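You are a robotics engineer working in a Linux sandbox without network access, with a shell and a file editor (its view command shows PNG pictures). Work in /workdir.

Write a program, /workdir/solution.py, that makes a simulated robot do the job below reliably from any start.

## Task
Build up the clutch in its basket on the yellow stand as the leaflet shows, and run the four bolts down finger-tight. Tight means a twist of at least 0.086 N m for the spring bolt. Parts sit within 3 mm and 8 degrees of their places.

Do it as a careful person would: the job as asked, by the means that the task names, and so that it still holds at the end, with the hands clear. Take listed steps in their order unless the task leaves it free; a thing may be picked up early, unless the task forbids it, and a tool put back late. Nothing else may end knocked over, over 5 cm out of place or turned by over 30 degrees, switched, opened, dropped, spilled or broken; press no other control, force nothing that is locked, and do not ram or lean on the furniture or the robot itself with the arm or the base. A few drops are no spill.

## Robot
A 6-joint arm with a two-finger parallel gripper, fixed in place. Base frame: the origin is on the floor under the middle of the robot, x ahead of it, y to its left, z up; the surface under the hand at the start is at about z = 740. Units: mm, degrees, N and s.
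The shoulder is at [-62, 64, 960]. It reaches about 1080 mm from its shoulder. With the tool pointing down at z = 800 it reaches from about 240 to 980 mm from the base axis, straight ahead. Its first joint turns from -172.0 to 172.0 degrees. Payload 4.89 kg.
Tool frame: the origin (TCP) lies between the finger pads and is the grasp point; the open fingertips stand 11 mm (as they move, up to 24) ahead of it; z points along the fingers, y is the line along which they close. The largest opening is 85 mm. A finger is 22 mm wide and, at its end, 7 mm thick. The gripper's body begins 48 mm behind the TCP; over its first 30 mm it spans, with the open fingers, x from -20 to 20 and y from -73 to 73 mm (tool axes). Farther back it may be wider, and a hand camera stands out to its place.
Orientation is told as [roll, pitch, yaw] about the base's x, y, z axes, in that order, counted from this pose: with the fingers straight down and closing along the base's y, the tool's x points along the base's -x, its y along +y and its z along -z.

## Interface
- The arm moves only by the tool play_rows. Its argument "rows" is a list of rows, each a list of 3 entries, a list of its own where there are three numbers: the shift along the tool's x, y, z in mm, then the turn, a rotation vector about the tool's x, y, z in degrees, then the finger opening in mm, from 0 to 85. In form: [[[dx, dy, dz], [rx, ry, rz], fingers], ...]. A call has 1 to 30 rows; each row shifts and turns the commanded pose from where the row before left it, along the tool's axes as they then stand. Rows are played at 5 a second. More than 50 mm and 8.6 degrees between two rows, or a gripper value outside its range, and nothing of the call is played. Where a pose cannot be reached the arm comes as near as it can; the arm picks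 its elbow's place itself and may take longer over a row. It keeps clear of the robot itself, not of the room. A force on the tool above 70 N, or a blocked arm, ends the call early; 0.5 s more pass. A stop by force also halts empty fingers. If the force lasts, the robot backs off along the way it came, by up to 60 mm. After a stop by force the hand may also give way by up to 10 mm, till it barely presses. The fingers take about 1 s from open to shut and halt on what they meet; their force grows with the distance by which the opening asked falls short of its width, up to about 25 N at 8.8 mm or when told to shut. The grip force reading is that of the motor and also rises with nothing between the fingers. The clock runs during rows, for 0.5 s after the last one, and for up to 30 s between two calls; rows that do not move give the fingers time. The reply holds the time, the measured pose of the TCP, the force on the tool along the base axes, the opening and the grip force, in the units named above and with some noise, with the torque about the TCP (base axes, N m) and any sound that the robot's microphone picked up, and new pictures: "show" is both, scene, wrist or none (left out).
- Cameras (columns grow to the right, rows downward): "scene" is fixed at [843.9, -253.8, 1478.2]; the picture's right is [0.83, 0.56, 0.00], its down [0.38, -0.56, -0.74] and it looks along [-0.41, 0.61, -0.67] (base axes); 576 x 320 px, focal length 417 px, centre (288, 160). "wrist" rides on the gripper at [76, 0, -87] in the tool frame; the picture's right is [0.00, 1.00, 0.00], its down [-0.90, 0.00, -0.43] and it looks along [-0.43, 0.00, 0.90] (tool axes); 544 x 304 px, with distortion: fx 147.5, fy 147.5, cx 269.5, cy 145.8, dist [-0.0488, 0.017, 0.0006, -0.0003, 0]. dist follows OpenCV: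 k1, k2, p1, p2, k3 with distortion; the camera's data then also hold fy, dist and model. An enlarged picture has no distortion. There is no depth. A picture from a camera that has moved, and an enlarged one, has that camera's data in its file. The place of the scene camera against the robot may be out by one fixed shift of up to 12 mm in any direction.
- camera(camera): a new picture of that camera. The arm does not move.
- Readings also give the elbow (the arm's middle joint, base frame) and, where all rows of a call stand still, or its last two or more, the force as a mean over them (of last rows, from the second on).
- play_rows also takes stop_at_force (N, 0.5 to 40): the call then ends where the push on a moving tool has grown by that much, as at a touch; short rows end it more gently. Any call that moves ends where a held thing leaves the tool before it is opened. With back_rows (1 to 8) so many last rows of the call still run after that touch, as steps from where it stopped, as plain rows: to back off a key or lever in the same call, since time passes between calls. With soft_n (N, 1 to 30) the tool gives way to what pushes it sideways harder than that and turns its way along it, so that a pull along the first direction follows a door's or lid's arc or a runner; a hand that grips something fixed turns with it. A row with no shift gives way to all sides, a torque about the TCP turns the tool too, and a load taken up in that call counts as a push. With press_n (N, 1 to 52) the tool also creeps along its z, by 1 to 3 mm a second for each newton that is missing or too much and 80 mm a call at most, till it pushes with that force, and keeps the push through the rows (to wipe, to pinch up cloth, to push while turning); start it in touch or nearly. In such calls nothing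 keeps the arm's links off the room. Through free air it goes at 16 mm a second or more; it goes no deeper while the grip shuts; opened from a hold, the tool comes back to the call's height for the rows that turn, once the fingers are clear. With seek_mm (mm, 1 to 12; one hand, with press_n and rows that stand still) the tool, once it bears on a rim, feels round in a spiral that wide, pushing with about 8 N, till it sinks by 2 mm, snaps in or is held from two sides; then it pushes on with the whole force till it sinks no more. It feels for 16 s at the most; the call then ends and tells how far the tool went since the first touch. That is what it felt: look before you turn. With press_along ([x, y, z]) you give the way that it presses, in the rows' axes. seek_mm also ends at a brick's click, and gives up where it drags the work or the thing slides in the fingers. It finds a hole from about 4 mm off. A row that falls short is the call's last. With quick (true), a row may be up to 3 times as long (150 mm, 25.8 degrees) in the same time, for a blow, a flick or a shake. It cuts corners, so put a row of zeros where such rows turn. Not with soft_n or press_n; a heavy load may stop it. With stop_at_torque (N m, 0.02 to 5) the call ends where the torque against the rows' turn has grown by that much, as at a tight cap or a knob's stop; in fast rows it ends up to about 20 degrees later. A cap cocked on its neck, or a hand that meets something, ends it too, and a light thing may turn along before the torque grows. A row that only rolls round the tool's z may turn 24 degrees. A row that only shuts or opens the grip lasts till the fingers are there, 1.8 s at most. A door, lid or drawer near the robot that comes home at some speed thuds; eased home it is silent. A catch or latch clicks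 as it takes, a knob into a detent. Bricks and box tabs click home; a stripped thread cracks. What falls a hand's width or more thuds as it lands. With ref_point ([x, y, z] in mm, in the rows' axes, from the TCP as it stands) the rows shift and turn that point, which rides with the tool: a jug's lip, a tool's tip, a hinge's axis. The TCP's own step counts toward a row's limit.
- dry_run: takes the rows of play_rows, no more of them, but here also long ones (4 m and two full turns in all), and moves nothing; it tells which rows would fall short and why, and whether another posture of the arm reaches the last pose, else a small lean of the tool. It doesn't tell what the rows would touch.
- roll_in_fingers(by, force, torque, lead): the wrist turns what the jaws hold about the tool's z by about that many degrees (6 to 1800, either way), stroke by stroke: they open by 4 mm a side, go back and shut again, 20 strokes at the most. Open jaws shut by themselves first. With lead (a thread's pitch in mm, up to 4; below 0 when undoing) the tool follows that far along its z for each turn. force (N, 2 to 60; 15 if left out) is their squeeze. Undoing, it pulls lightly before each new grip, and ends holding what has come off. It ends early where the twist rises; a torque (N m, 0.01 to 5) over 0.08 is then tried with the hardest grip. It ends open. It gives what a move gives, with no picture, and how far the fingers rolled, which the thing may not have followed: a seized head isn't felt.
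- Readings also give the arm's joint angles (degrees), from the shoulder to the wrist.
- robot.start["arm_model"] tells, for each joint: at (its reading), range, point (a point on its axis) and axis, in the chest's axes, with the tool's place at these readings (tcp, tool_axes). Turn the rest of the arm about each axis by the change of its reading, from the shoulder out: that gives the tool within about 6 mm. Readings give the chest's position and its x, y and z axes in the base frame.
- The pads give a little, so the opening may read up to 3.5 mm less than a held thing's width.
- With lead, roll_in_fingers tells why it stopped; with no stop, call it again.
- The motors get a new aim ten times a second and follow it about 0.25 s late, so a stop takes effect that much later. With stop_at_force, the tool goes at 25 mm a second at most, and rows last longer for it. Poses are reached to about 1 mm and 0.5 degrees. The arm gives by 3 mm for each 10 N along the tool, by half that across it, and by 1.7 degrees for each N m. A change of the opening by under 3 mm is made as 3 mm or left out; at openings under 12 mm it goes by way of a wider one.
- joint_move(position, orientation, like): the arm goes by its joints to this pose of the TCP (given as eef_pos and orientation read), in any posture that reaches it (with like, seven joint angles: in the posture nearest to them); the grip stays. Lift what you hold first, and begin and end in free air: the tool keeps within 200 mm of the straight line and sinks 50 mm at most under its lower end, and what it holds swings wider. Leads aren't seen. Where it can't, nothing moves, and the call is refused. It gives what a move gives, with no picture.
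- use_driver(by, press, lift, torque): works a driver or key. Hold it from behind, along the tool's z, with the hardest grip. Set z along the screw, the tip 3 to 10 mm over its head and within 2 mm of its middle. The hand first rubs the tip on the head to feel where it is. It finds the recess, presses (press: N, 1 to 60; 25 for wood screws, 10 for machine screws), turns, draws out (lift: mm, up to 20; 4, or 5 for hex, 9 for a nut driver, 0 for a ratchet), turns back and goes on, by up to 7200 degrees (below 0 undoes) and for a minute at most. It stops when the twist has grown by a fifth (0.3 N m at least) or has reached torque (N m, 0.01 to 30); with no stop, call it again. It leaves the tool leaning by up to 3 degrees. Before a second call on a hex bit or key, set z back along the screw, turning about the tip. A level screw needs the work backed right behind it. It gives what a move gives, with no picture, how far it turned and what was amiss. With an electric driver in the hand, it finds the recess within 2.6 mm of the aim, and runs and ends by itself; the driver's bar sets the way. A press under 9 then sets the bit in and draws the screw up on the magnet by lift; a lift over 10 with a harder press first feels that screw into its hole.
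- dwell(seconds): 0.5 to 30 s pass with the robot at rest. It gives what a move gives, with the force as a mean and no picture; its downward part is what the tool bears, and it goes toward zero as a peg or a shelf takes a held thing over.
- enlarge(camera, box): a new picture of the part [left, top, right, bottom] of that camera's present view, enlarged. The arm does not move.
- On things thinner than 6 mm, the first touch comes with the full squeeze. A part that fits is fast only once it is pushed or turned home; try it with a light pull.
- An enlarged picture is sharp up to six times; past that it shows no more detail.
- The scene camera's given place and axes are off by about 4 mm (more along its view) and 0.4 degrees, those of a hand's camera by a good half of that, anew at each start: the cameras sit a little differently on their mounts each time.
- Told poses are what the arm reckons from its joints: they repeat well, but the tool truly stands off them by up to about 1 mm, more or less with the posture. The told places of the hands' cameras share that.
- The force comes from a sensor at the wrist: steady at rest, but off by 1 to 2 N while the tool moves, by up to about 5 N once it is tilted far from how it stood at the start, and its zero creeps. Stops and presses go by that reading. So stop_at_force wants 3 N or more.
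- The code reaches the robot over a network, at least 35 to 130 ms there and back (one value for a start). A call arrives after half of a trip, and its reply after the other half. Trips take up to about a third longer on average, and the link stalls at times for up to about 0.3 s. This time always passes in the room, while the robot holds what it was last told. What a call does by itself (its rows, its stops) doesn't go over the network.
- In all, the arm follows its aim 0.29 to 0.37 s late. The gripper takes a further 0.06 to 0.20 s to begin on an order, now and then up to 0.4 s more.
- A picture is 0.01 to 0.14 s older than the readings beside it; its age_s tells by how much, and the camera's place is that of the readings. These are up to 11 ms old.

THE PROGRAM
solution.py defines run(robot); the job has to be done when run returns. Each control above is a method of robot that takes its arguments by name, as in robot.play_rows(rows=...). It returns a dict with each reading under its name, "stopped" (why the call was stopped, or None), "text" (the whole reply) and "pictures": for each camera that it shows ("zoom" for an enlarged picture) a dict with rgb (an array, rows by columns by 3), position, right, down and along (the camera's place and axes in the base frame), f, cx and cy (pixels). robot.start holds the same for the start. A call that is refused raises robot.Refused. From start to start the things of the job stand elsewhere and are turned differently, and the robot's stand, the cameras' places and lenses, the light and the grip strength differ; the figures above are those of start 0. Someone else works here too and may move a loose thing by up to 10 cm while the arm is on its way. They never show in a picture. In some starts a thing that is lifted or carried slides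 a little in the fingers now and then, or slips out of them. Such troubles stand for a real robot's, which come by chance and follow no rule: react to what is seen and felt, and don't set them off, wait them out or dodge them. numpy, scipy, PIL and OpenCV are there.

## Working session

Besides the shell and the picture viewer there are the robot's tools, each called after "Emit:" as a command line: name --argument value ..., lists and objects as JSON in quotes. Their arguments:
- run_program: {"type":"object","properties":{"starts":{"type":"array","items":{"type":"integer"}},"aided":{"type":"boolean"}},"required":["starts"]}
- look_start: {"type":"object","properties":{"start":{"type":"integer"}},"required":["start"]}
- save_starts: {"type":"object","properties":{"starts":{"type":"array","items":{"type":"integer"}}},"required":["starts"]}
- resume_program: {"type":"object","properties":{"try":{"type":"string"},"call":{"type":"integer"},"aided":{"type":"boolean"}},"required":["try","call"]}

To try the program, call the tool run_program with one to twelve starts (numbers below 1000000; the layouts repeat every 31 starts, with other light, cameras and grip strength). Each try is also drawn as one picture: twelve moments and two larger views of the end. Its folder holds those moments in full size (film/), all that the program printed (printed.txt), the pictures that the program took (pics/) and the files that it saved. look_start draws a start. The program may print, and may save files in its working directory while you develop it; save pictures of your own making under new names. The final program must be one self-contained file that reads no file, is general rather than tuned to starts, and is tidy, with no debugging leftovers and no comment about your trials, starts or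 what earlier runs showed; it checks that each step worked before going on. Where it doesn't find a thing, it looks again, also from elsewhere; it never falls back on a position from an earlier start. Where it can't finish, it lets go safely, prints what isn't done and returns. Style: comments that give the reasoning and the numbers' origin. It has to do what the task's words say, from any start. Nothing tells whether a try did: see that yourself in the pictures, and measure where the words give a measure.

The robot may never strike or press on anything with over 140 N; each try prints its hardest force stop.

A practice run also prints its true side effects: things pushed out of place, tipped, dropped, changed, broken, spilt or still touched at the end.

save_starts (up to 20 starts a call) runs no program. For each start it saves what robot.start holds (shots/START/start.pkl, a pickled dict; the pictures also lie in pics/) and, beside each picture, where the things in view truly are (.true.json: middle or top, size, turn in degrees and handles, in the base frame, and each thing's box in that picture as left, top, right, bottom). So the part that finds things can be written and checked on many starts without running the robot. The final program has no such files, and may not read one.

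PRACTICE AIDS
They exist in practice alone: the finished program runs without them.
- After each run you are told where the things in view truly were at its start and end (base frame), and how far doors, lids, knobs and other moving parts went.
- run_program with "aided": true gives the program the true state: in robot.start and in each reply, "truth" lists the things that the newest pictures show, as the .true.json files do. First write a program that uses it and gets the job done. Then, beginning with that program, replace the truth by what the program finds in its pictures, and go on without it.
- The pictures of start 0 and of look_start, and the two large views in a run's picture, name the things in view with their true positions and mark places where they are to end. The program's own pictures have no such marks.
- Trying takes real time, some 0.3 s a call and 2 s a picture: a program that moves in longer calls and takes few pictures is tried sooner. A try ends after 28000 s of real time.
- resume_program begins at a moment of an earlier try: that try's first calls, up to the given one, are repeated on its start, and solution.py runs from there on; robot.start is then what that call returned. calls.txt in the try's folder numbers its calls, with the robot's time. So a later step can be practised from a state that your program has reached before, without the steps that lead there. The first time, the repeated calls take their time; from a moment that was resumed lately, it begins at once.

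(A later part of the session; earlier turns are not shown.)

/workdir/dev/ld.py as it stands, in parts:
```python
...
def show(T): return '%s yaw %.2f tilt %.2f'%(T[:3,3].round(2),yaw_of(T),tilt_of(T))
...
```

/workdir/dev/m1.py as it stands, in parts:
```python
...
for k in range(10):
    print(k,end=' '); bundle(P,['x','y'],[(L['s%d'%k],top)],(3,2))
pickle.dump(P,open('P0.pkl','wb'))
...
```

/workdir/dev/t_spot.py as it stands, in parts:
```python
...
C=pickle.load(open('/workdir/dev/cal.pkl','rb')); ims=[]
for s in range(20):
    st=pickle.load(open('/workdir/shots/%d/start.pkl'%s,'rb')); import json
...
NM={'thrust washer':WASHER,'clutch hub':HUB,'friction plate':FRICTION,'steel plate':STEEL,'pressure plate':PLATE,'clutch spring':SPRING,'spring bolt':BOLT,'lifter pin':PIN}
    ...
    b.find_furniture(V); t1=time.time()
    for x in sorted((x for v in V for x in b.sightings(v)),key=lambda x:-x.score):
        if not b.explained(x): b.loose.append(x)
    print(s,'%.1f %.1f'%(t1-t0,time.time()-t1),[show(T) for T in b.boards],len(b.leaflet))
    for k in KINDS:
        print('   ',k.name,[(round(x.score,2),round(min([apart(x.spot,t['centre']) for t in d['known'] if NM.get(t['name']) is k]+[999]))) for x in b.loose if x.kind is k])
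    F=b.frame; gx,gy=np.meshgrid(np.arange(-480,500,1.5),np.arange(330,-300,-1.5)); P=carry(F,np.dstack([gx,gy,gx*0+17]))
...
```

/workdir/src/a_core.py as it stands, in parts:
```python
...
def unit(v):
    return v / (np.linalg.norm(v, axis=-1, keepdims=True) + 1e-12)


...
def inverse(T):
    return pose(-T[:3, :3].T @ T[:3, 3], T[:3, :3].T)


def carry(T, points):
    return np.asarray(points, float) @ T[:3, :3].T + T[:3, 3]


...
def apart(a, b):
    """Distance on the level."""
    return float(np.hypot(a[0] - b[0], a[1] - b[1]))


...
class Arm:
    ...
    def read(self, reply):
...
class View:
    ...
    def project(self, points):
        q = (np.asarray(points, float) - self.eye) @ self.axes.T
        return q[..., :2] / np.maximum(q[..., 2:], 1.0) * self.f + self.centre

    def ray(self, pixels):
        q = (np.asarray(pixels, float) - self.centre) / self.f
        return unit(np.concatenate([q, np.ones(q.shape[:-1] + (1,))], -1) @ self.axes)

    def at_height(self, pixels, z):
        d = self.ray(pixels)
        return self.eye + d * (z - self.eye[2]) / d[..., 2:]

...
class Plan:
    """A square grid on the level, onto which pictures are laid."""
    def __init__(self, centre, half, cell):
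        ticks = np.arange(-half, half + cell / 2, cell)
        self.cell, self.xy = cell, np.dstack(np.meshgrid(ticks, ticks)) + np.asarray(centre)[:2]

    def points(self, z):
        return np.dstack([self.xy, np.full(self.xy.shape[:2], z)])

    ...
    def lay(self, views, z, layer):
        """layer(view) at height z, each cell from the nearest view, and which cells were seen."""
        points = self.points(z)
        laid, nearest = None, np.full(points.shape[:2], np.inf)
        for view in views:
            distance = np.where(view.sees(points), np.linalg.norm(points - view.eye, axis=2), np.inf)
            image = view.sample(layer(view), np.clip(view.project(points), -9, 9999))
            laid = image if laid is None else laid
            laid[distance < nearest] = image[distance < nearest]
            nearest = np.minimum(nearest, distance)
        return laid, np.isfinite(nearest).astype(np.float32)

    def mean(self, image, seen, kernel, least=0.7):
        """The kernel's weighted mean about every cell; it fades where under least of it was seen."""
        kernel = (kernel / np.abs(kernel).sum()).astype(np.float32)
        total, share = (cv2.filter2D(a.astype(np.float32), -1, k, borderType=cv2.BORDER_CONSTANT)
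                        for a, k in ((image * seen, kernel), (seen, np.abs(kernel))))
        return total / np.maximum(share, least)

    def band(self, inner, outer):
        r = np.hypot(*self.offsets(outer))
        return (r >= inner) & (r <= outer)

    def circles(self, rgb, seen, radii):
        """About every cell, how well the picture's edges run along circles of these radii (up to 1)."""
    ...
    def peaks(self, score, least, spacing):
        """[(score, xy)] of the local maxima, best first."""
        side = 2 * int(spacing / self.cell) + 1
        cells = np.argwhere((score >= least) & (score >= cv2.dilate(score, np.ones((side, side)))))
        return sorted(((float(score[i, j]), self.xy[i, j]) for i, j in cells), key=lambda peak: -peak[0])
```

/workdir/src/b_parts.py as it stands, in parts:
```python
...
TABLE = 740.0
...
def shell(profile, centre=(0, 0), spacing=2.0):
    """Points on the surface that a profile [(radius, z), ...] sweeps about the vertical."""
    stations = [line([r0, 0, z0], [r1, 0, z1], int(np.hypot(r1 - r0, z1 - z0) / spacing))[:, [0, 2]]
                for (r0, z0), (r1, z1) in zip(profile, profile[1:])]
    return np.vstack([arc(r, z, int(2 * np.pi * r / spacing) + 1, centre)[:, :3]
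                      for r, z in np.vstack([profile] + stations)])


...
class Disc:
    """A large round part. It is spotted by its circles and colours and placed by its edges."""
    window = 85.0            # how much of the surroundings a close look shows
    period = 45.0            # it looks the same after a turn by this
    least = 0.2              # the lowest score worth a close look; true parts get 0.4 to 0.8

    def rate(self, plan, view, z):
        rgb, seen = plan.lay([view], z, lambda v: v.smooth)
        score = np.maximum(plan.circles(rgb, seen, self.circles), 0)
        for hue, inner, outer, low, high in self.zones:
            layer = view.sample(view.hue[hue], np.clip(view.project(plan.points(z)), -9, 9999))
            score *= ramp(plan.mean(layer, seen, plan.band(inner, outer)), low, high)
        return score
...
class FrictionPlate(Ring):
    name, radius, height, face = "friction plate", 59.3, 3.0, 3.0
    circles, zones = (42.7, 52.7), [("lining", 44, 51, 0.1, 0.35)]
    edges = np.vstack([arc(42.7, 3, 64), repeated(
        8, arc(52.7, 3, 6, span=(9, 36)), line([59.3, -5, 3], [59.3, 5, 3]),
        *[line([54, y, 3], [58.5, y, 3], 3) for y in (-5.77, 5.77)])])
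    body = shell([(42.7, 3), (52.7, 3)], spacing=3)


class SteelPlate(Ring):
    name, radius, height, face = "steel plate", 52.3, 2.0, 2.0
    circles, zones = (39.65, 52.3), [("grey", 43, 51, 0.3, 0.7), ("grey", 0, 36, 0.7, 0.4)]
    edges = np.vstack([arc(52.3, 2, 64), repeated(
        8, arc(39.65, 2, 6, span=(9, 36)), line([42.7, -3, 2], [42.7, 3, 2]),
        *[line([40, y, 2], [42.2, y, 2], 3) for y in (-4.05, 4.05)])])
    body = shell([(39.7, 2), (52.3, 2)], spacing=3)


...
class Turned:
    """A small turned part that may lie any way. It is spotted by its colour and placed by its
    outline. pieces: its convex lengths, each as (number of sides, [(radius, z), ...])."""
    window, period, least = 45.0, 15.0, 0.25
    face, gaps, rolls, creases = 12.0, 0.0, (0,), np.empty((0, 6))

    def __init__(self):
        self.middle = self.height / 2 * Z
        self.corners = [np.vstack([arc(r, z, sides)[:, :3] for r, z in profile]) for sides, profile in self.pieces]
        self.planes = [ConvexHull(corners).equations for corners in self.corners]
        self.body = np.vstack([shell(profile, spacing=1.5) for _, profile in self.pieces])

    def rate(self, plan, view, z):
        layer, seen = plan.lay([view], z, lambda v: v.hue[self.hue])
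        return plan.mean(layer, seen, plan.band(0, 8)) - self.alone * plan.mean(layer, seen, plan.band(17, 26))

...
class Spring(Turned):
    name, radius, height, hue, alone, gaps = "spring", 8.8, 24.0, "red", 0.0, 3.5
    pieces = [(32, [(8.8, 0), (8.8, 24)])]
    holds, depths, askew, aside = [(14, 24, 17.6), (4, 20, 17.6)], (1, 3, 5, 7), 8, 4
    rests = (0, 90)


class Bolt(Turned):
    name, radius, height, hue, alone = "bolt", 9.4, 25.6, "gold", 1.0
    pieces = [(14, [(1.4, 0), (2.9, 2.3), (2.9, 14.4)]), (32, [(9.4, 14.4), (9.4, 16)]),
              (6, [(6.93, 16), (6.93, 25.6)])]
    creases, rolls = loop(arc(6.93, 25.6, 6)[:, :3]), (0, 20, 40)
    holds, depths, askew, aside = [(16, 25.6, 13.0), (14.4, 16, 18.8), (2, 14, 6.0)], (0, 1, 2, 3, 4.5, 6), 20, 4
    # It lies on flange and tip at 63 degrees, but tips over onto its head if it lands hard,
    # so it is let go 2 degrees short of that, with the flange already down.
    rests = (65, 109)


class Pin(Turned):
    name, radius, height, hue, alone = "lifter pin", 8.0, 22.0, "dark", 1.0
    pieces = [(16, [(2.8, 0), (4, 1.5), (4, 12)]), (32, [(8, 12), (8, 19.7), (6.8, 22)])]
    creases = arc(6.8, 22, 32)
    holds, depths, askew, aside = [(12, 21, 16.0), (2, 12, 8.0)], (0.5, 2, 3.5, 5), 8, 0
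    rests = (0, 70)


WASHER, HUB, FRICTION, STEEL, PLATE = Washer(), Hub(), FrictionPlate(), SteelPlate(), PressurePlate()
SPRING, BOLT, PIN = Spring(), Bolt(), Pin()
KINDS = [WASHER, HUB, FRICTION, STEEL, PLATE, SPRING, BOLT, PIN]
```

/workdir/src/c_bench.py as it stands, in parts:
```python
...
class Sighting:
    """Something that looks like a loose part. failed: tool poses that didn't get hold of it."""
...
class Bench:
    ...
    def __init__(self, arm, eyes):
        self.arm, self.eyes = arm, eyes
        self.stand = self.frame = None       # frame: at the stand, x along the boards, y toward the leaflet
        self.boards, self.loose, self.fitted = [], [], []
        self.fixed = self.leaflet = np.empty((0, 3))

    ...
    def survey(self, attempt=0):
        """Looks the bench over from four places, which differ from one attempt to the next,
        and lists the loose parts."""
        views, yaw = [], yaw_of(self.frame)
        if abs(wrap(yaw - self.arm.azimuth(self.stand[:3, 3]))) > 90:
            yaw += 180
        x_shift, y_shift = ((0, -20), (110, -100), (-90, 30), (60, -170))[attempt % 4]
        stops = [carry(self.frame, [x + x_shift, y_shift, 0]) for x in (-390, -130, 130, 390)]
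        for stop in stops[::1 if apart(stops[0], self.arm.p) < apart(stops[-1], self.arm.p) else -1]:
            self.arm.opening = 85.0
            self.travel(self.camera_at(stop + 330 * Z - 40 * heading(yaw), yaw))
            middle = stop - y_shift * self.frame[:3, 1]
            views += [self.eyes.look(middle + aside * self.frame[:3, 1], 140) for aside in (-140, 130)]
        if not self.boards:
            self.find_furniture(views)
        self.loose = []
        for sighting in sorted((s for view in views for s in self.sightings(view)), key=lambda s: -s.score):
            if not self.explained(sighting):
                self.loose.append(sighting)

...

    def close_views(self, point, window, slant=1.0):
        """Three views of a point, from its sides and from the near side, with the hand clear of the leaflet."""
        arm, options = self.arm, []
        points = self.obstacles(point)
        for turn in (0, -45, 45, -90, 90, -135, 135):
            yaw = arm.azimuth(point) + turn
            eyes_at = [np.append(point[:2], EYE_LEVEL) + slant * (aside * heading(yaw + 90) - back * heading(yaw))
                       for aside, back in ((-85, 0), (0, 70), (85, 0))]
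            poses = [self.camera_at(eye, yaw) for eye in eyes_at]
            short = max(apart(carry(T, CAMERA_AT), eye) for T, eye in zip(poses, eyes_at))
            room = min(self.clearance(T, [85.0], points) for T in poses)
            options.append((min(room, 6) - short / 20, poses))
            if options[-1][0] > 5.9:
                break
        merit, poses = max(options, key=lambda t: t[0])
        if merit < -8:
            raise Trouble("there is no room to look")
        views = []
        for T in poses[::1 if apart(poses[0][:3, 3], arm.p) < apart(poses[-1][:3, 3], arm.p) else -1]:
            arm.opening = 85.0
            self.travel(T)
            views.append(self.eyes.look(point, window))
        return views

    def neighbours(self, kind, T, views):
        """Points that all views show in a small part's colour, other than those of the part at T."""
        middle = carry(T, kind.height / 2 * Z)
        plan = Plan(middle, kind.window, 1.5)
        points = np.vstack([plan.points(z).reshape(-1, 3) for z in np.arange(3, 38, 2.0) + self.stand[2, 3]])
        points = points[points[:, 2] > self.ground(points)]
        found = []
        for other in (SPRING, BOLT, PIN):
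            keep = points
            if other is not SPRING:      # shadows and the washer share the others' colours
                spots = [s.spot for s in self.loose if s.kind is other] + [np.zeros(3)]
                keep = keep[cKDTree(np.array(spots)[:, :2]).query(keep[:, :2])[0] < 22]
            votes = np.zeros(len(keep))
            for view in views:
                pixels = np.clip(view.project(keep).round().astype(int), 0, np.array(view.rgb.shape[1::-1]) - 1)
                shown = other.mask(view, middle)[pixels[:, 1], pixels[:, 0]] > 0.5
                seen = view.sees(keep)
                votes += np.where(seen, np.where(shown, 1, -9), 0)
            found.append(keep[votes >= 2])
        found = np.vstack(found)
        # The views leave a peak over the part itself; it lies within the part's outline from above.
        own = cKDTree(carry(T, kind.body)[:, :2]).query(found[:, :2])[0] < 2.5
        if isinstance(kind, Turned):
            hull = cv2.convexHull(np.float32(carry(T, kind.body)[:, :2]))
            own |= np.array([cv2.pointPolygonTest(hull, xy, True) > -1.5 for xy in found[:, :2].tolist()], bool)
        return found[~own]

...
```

View /tmp/a.png

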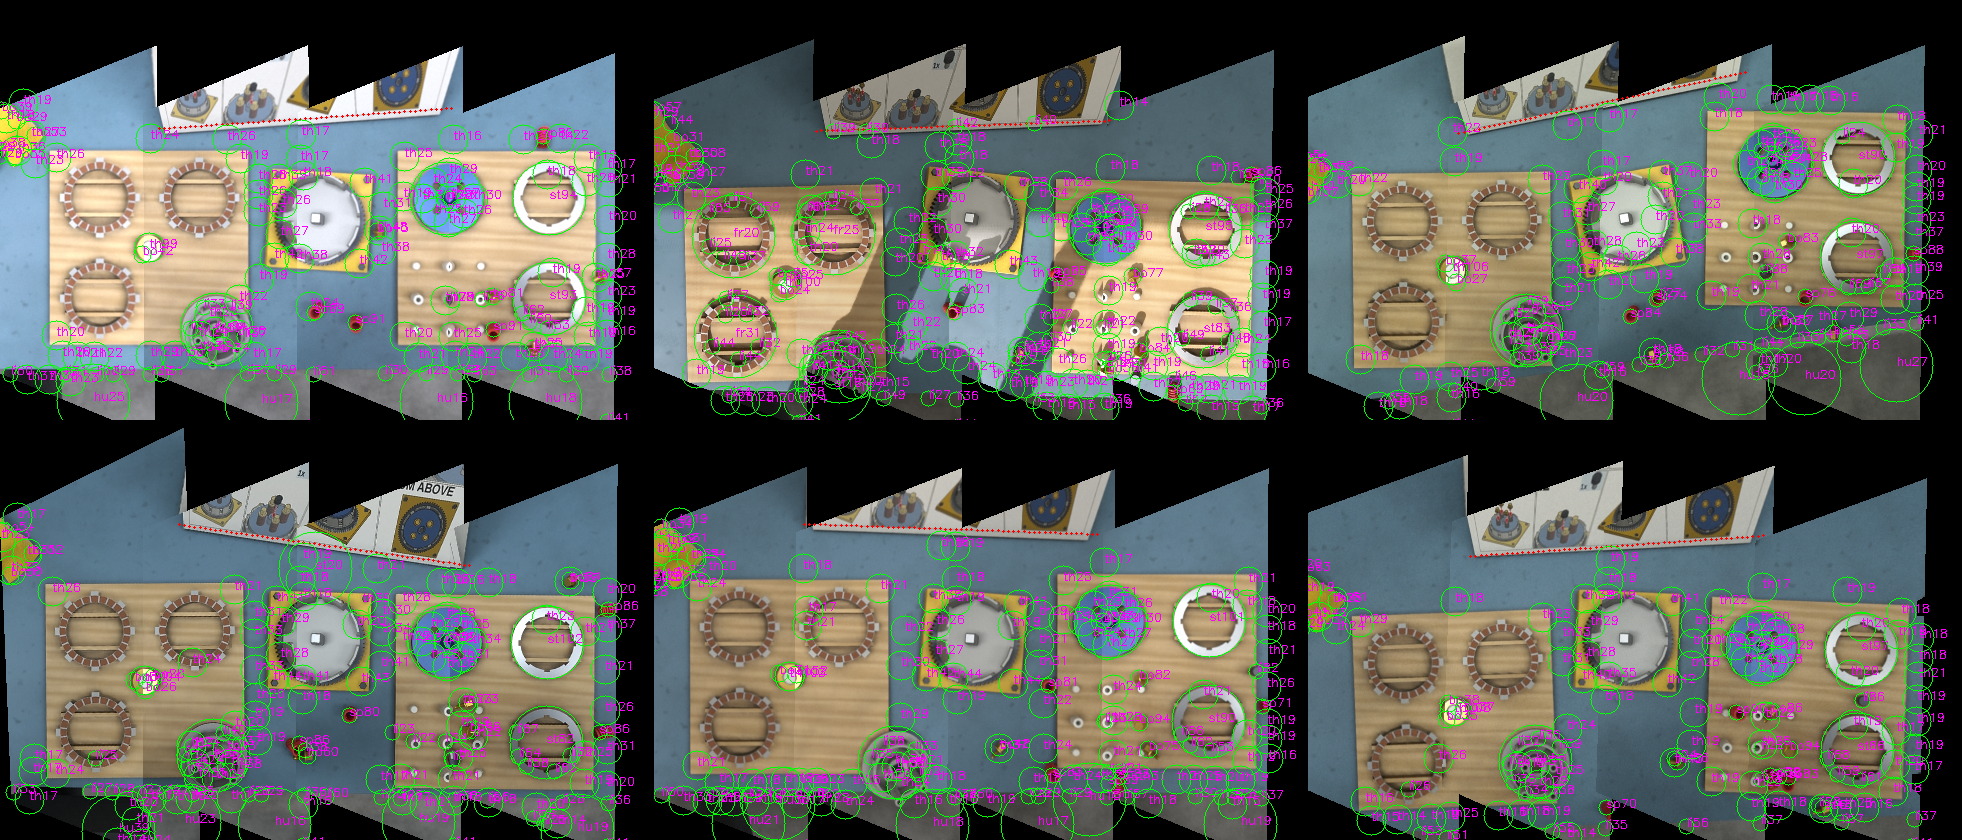

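```bash
cd /workdir && python3 - <<'E'
s=open('src/b_parts.py').read()
s=s.replace("least = 0.2              # the lowest score worth a close look; true parts get 0.4 to 0.8","least, count = 0.4, 1    # the lowest score worth a close look (a clear view gives about 1); how many there are")
s=s.replace('''    circles, zones = (42.7, 52.7), [("lining", 44, 51, 0.1, 0.35)]
''','''    circles, count = (42.7, 52.7), 3
''').replace('''    body = shell([(42.7, 3), (52.7, 3)], spacing=3)
''','''    body = shell([(42.7, 3), (52.7, 3)], spacing=3)

    def rate(self, plan, view, z):
        """By its lining, which covers 60 % of the ring: the grooves between the pads drown the circles."""
        layer, seen = plan.lay([view], z, lambda v: v.hue["lining"])
        ring, inside, outside = (plan.mean(layer, seen, plan.band(*r)) for r in ((43, 52.5), (33, 42), (54, 63)))
        return (ring - inside - outside) / 0.6
''')
s=s.replace('''("grey", 0, 36, 0.7, 0.4)]
''','''("grey", 0, 36, 0.7, 0.4)]
    count = 2
''')
s=s.replace("window, period, least = 45.0, 15.0, 0.25","window, period, least = 45.0, 15.0, 0.3")
s=s.replace('name, radius, height, hue, alone, gaps = "spring", 8.8, 24.0, "red", 0.0, 3.5','name, count, radius, height, hue, alone, gaps = "spring", 4, 8.8, 24.0, "red", 0.0, 3.5')
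s=s.replace('name, radius, height, hue, alone = "bolt", 9.4, 25.6, "gold", 1.0','name, count, radius, height, hue, alone = "bolt", 4, 9.4, 25.6, "gold", 2.0')
s=s.replace('name, radius, height, hue, alone = "lifter pin", 8.0, 22.0, "dark", 1.0','name, count, radius, height, hue, alone = "lifter pin", 1, 8.0, 22.0, "dark", 2.0')
s=s.replace('''        layer, seen = plan.lay([view], z, lambda v: v.hue[self.hue])
        return plan.mean(layer, seen, plan.band(0, 8)) - self.alone * plan.mean(layer, seen, plan.band(17, 26))''','''        """Its colour on the spot, less (by the weight alone) that colour round about."""
        layer, seen = plan.lay([view], z, lambda v: v.hue[self.hue])
        return (plan.mean(layer, seen, plan.band(0, 8))
                - self.alone * plan.mean(layer, seen, plan.band(17, 26), least=0.2))''')
open('src/b_parts.py','w').write(s)
s=open('src/a_core.py').read()
s=s.replace('''np.asarray(centre)[:2]

''','''np.asarray(centre)[:2]
        self.blind = np.zeros(self.xy.shape[:2], bool)      # cells to be taken as unseen

''').replace("np.isfinite(nearest).astype(np.float32)","np.float32(np.isfinite(nearest) & ~self.blind)")
open('src/a_core.py','w').write(s)
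s=open('src/c_bench.py').read()
s=s.replace("self.boards, self.loose, self.fitted = [], [], []","self.boards, self.loose, self.dismissed, self.fitted = [], [], [], []")
i=s.index("        self.loose = []\n        for sighting in sorted"); j=s.index("    def close_views")
s=s[:i]+'''        self.list_parts(views)

    def list_parts(self, views):
        """The best sightings of each kind that is still to be fitted. Large parts come first,
        since their holes and shadows can pass for small ones."""
        self.loose = []
        for kind in KINDS:
            left = kind.count - sum(fitted is kind for fitted, _ in self.fitted)
            if left:
                for sighting in sorted((s for view in views for s in self.sightings(kind, view)), key=lambda s: -s.score):
                    listed = sum(s.kind is kind for s in self.loose)
                    if listed < left + isinstance(kind, Turned) and not self.explained(sighting):
                        self.loose.append(sighting)

    def sightings(self, kind, view):
        height, width = view.rgb.shape[:2]
        plan = Plan(view.at_height([width / 2, height / 2], TABLE), 330, 2.0 if kind.radius > 30 else 1.5)
        z = TABLE + 17
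        if kind in (BOLT, PIN):      # the stand has the one's colour and its gear the other's
            plan.blind = np.abs(carry(inverse(self.stand), plan.points(z))[..., :2]).max(2) < 79
        for score, xy in plan.peaks(kind.rate(plan, view, z), kind.least, max(9, kind.radius / 2)):
            # A steep view tells the place better than a slanting one.
            yield Sighting(kind, np.append(xy, z), score * -view.ray(view.project([*xy, z]))[2])

    def explained(self, sighting):
        """Whether a sighting is nothing new: listed or dismissed already, the clutch or the leaflet."""
        kind, spot = sighting.kind, sighting.spot
        for other in self.loose + self.dismissed:
            solid = other.kind in (WASHER, HUB, PLATE) and other in self.loose
            if (other.kind is kind or solid) and apart(spot, other.spot) < max(15, other.kind.radius):
                return True
        if len(self.leaflet):
            along, back = unit(self.leaflet[1] - self.leaflet[0]), spot - self.leaflet[0]
            depth = back @ np.cross(Z, along)
            if depth > -8 and -0.6 * depth < back @ along < 440 + 0.6 * depth:
                return True
        x, y, _ = carry(inverse(self.frame), spot)
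        return abs(x) > 620 or abs(y) > 400 or np.hypot(x, y) < (70 if kind is SPRING else 45)

'''+s[j:]
s=s.replace('''            if other is not SPRING:      # shadows and the washer share the others' colours
''','''            if other is not SPRING:      # shadows, the stand and the washer share the others' colours
''')
open('src/c_bench.py','w').write(s)
s=open('dev/t_spot.py').read()
i=s.index("for s in range(20)"); j=s.index("NM=")
s=s[:i]+s[j:]
s=s.replace("""    for x in sorted((x for v in V for x in b.sightings(v)),key=lambda x:-x.score):
        if not b.explained(x): b.loose.append(x)
""","    b.list_parts(V)\n").replace(",[show(T) for T in b.boards],len(b.leaflet))",",end=' ')")
s=s.replace("""print('   ',k.name,[(round(x.score,2),round(min([apart(x.spot,t['centre']) for t in d['known'] if NM.get(t['name']) is k]+[999]))) for x in b.loose if x.kind is k])""","""print(k.name[:3],' '.join('%d/%d'%(100*x.score,min([apart(x.spot,t['centre']) for t in d['known'] if NM.get(t['name']) is k]+[999])) for x in b.loose if x.kind is k),end=' | ')
    print()""")
open('dev/t_spot.py','w').write(s)
E
python3 dev/t_spot.py
```

```text
008_start3 3.1 5.7 thr 99/0 | hub 94/2 | fri 83/1 73/2 71/0 | ste 94/0 93/0 | pre 93/3 | spr 91/1 91/2 89/2 82/4 | bol 81/3 71/102 57/3 55/195 | lif 79/6 46/112 | 
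008_start4 3.0 5.4 thr 100/0 | hub 76/6 | fri 101/2 93/1 74/1 | ste 95/2 83/3 | pre 86/3 | spr 86/2 85/0 83/0 69/9 | bol 84/2 76/5 56/59 46/184 | lif 63/553 61/687 | 
008_start8 3.0 5.5 thr 106/1 | hub 89/1 | fri 93/2 86/1 80/2 | ste 97/1 90/0 | pre 104/1 | spr 88/10 84/4 76/1 74/3 | bol 83/5 57/194 57/7 56/84 | lif 87/3 56/127 | 
008_start9 3.0 5.5 thr 104/0 | hub 87/4 | fri 100/0 97/1 89/2 | ste 102/0 82/0 | pre 98/3 | spr 86/3 86/9 86/9 80/1 | bol 86/40 81/7 72/6 60/246 | lif 74/3 50/103 | 
008_start10 3.0 5.5 thr 103/1 | hub 80/8 | fri 88/1 80/1 80/2 | ste 101/2 90/1 | pre 89/3 | spr 83/3 83/13 81/0 71/13 39/11 | bol 94/2 82/4 74/44 48/214 | lif 77/6 48/143 | 
008_start13 3.1 5.5 thr 108/0 | hub 86/5 | fri 89/1 80/0 72/2 | ste 97/2 86/2 | pre 96/2 | spr 90/2 89/4 83/4 70/13 | bol 94/2 86/7 66/154 61/104 28/738 | lif 84/4 51/100 | 
```

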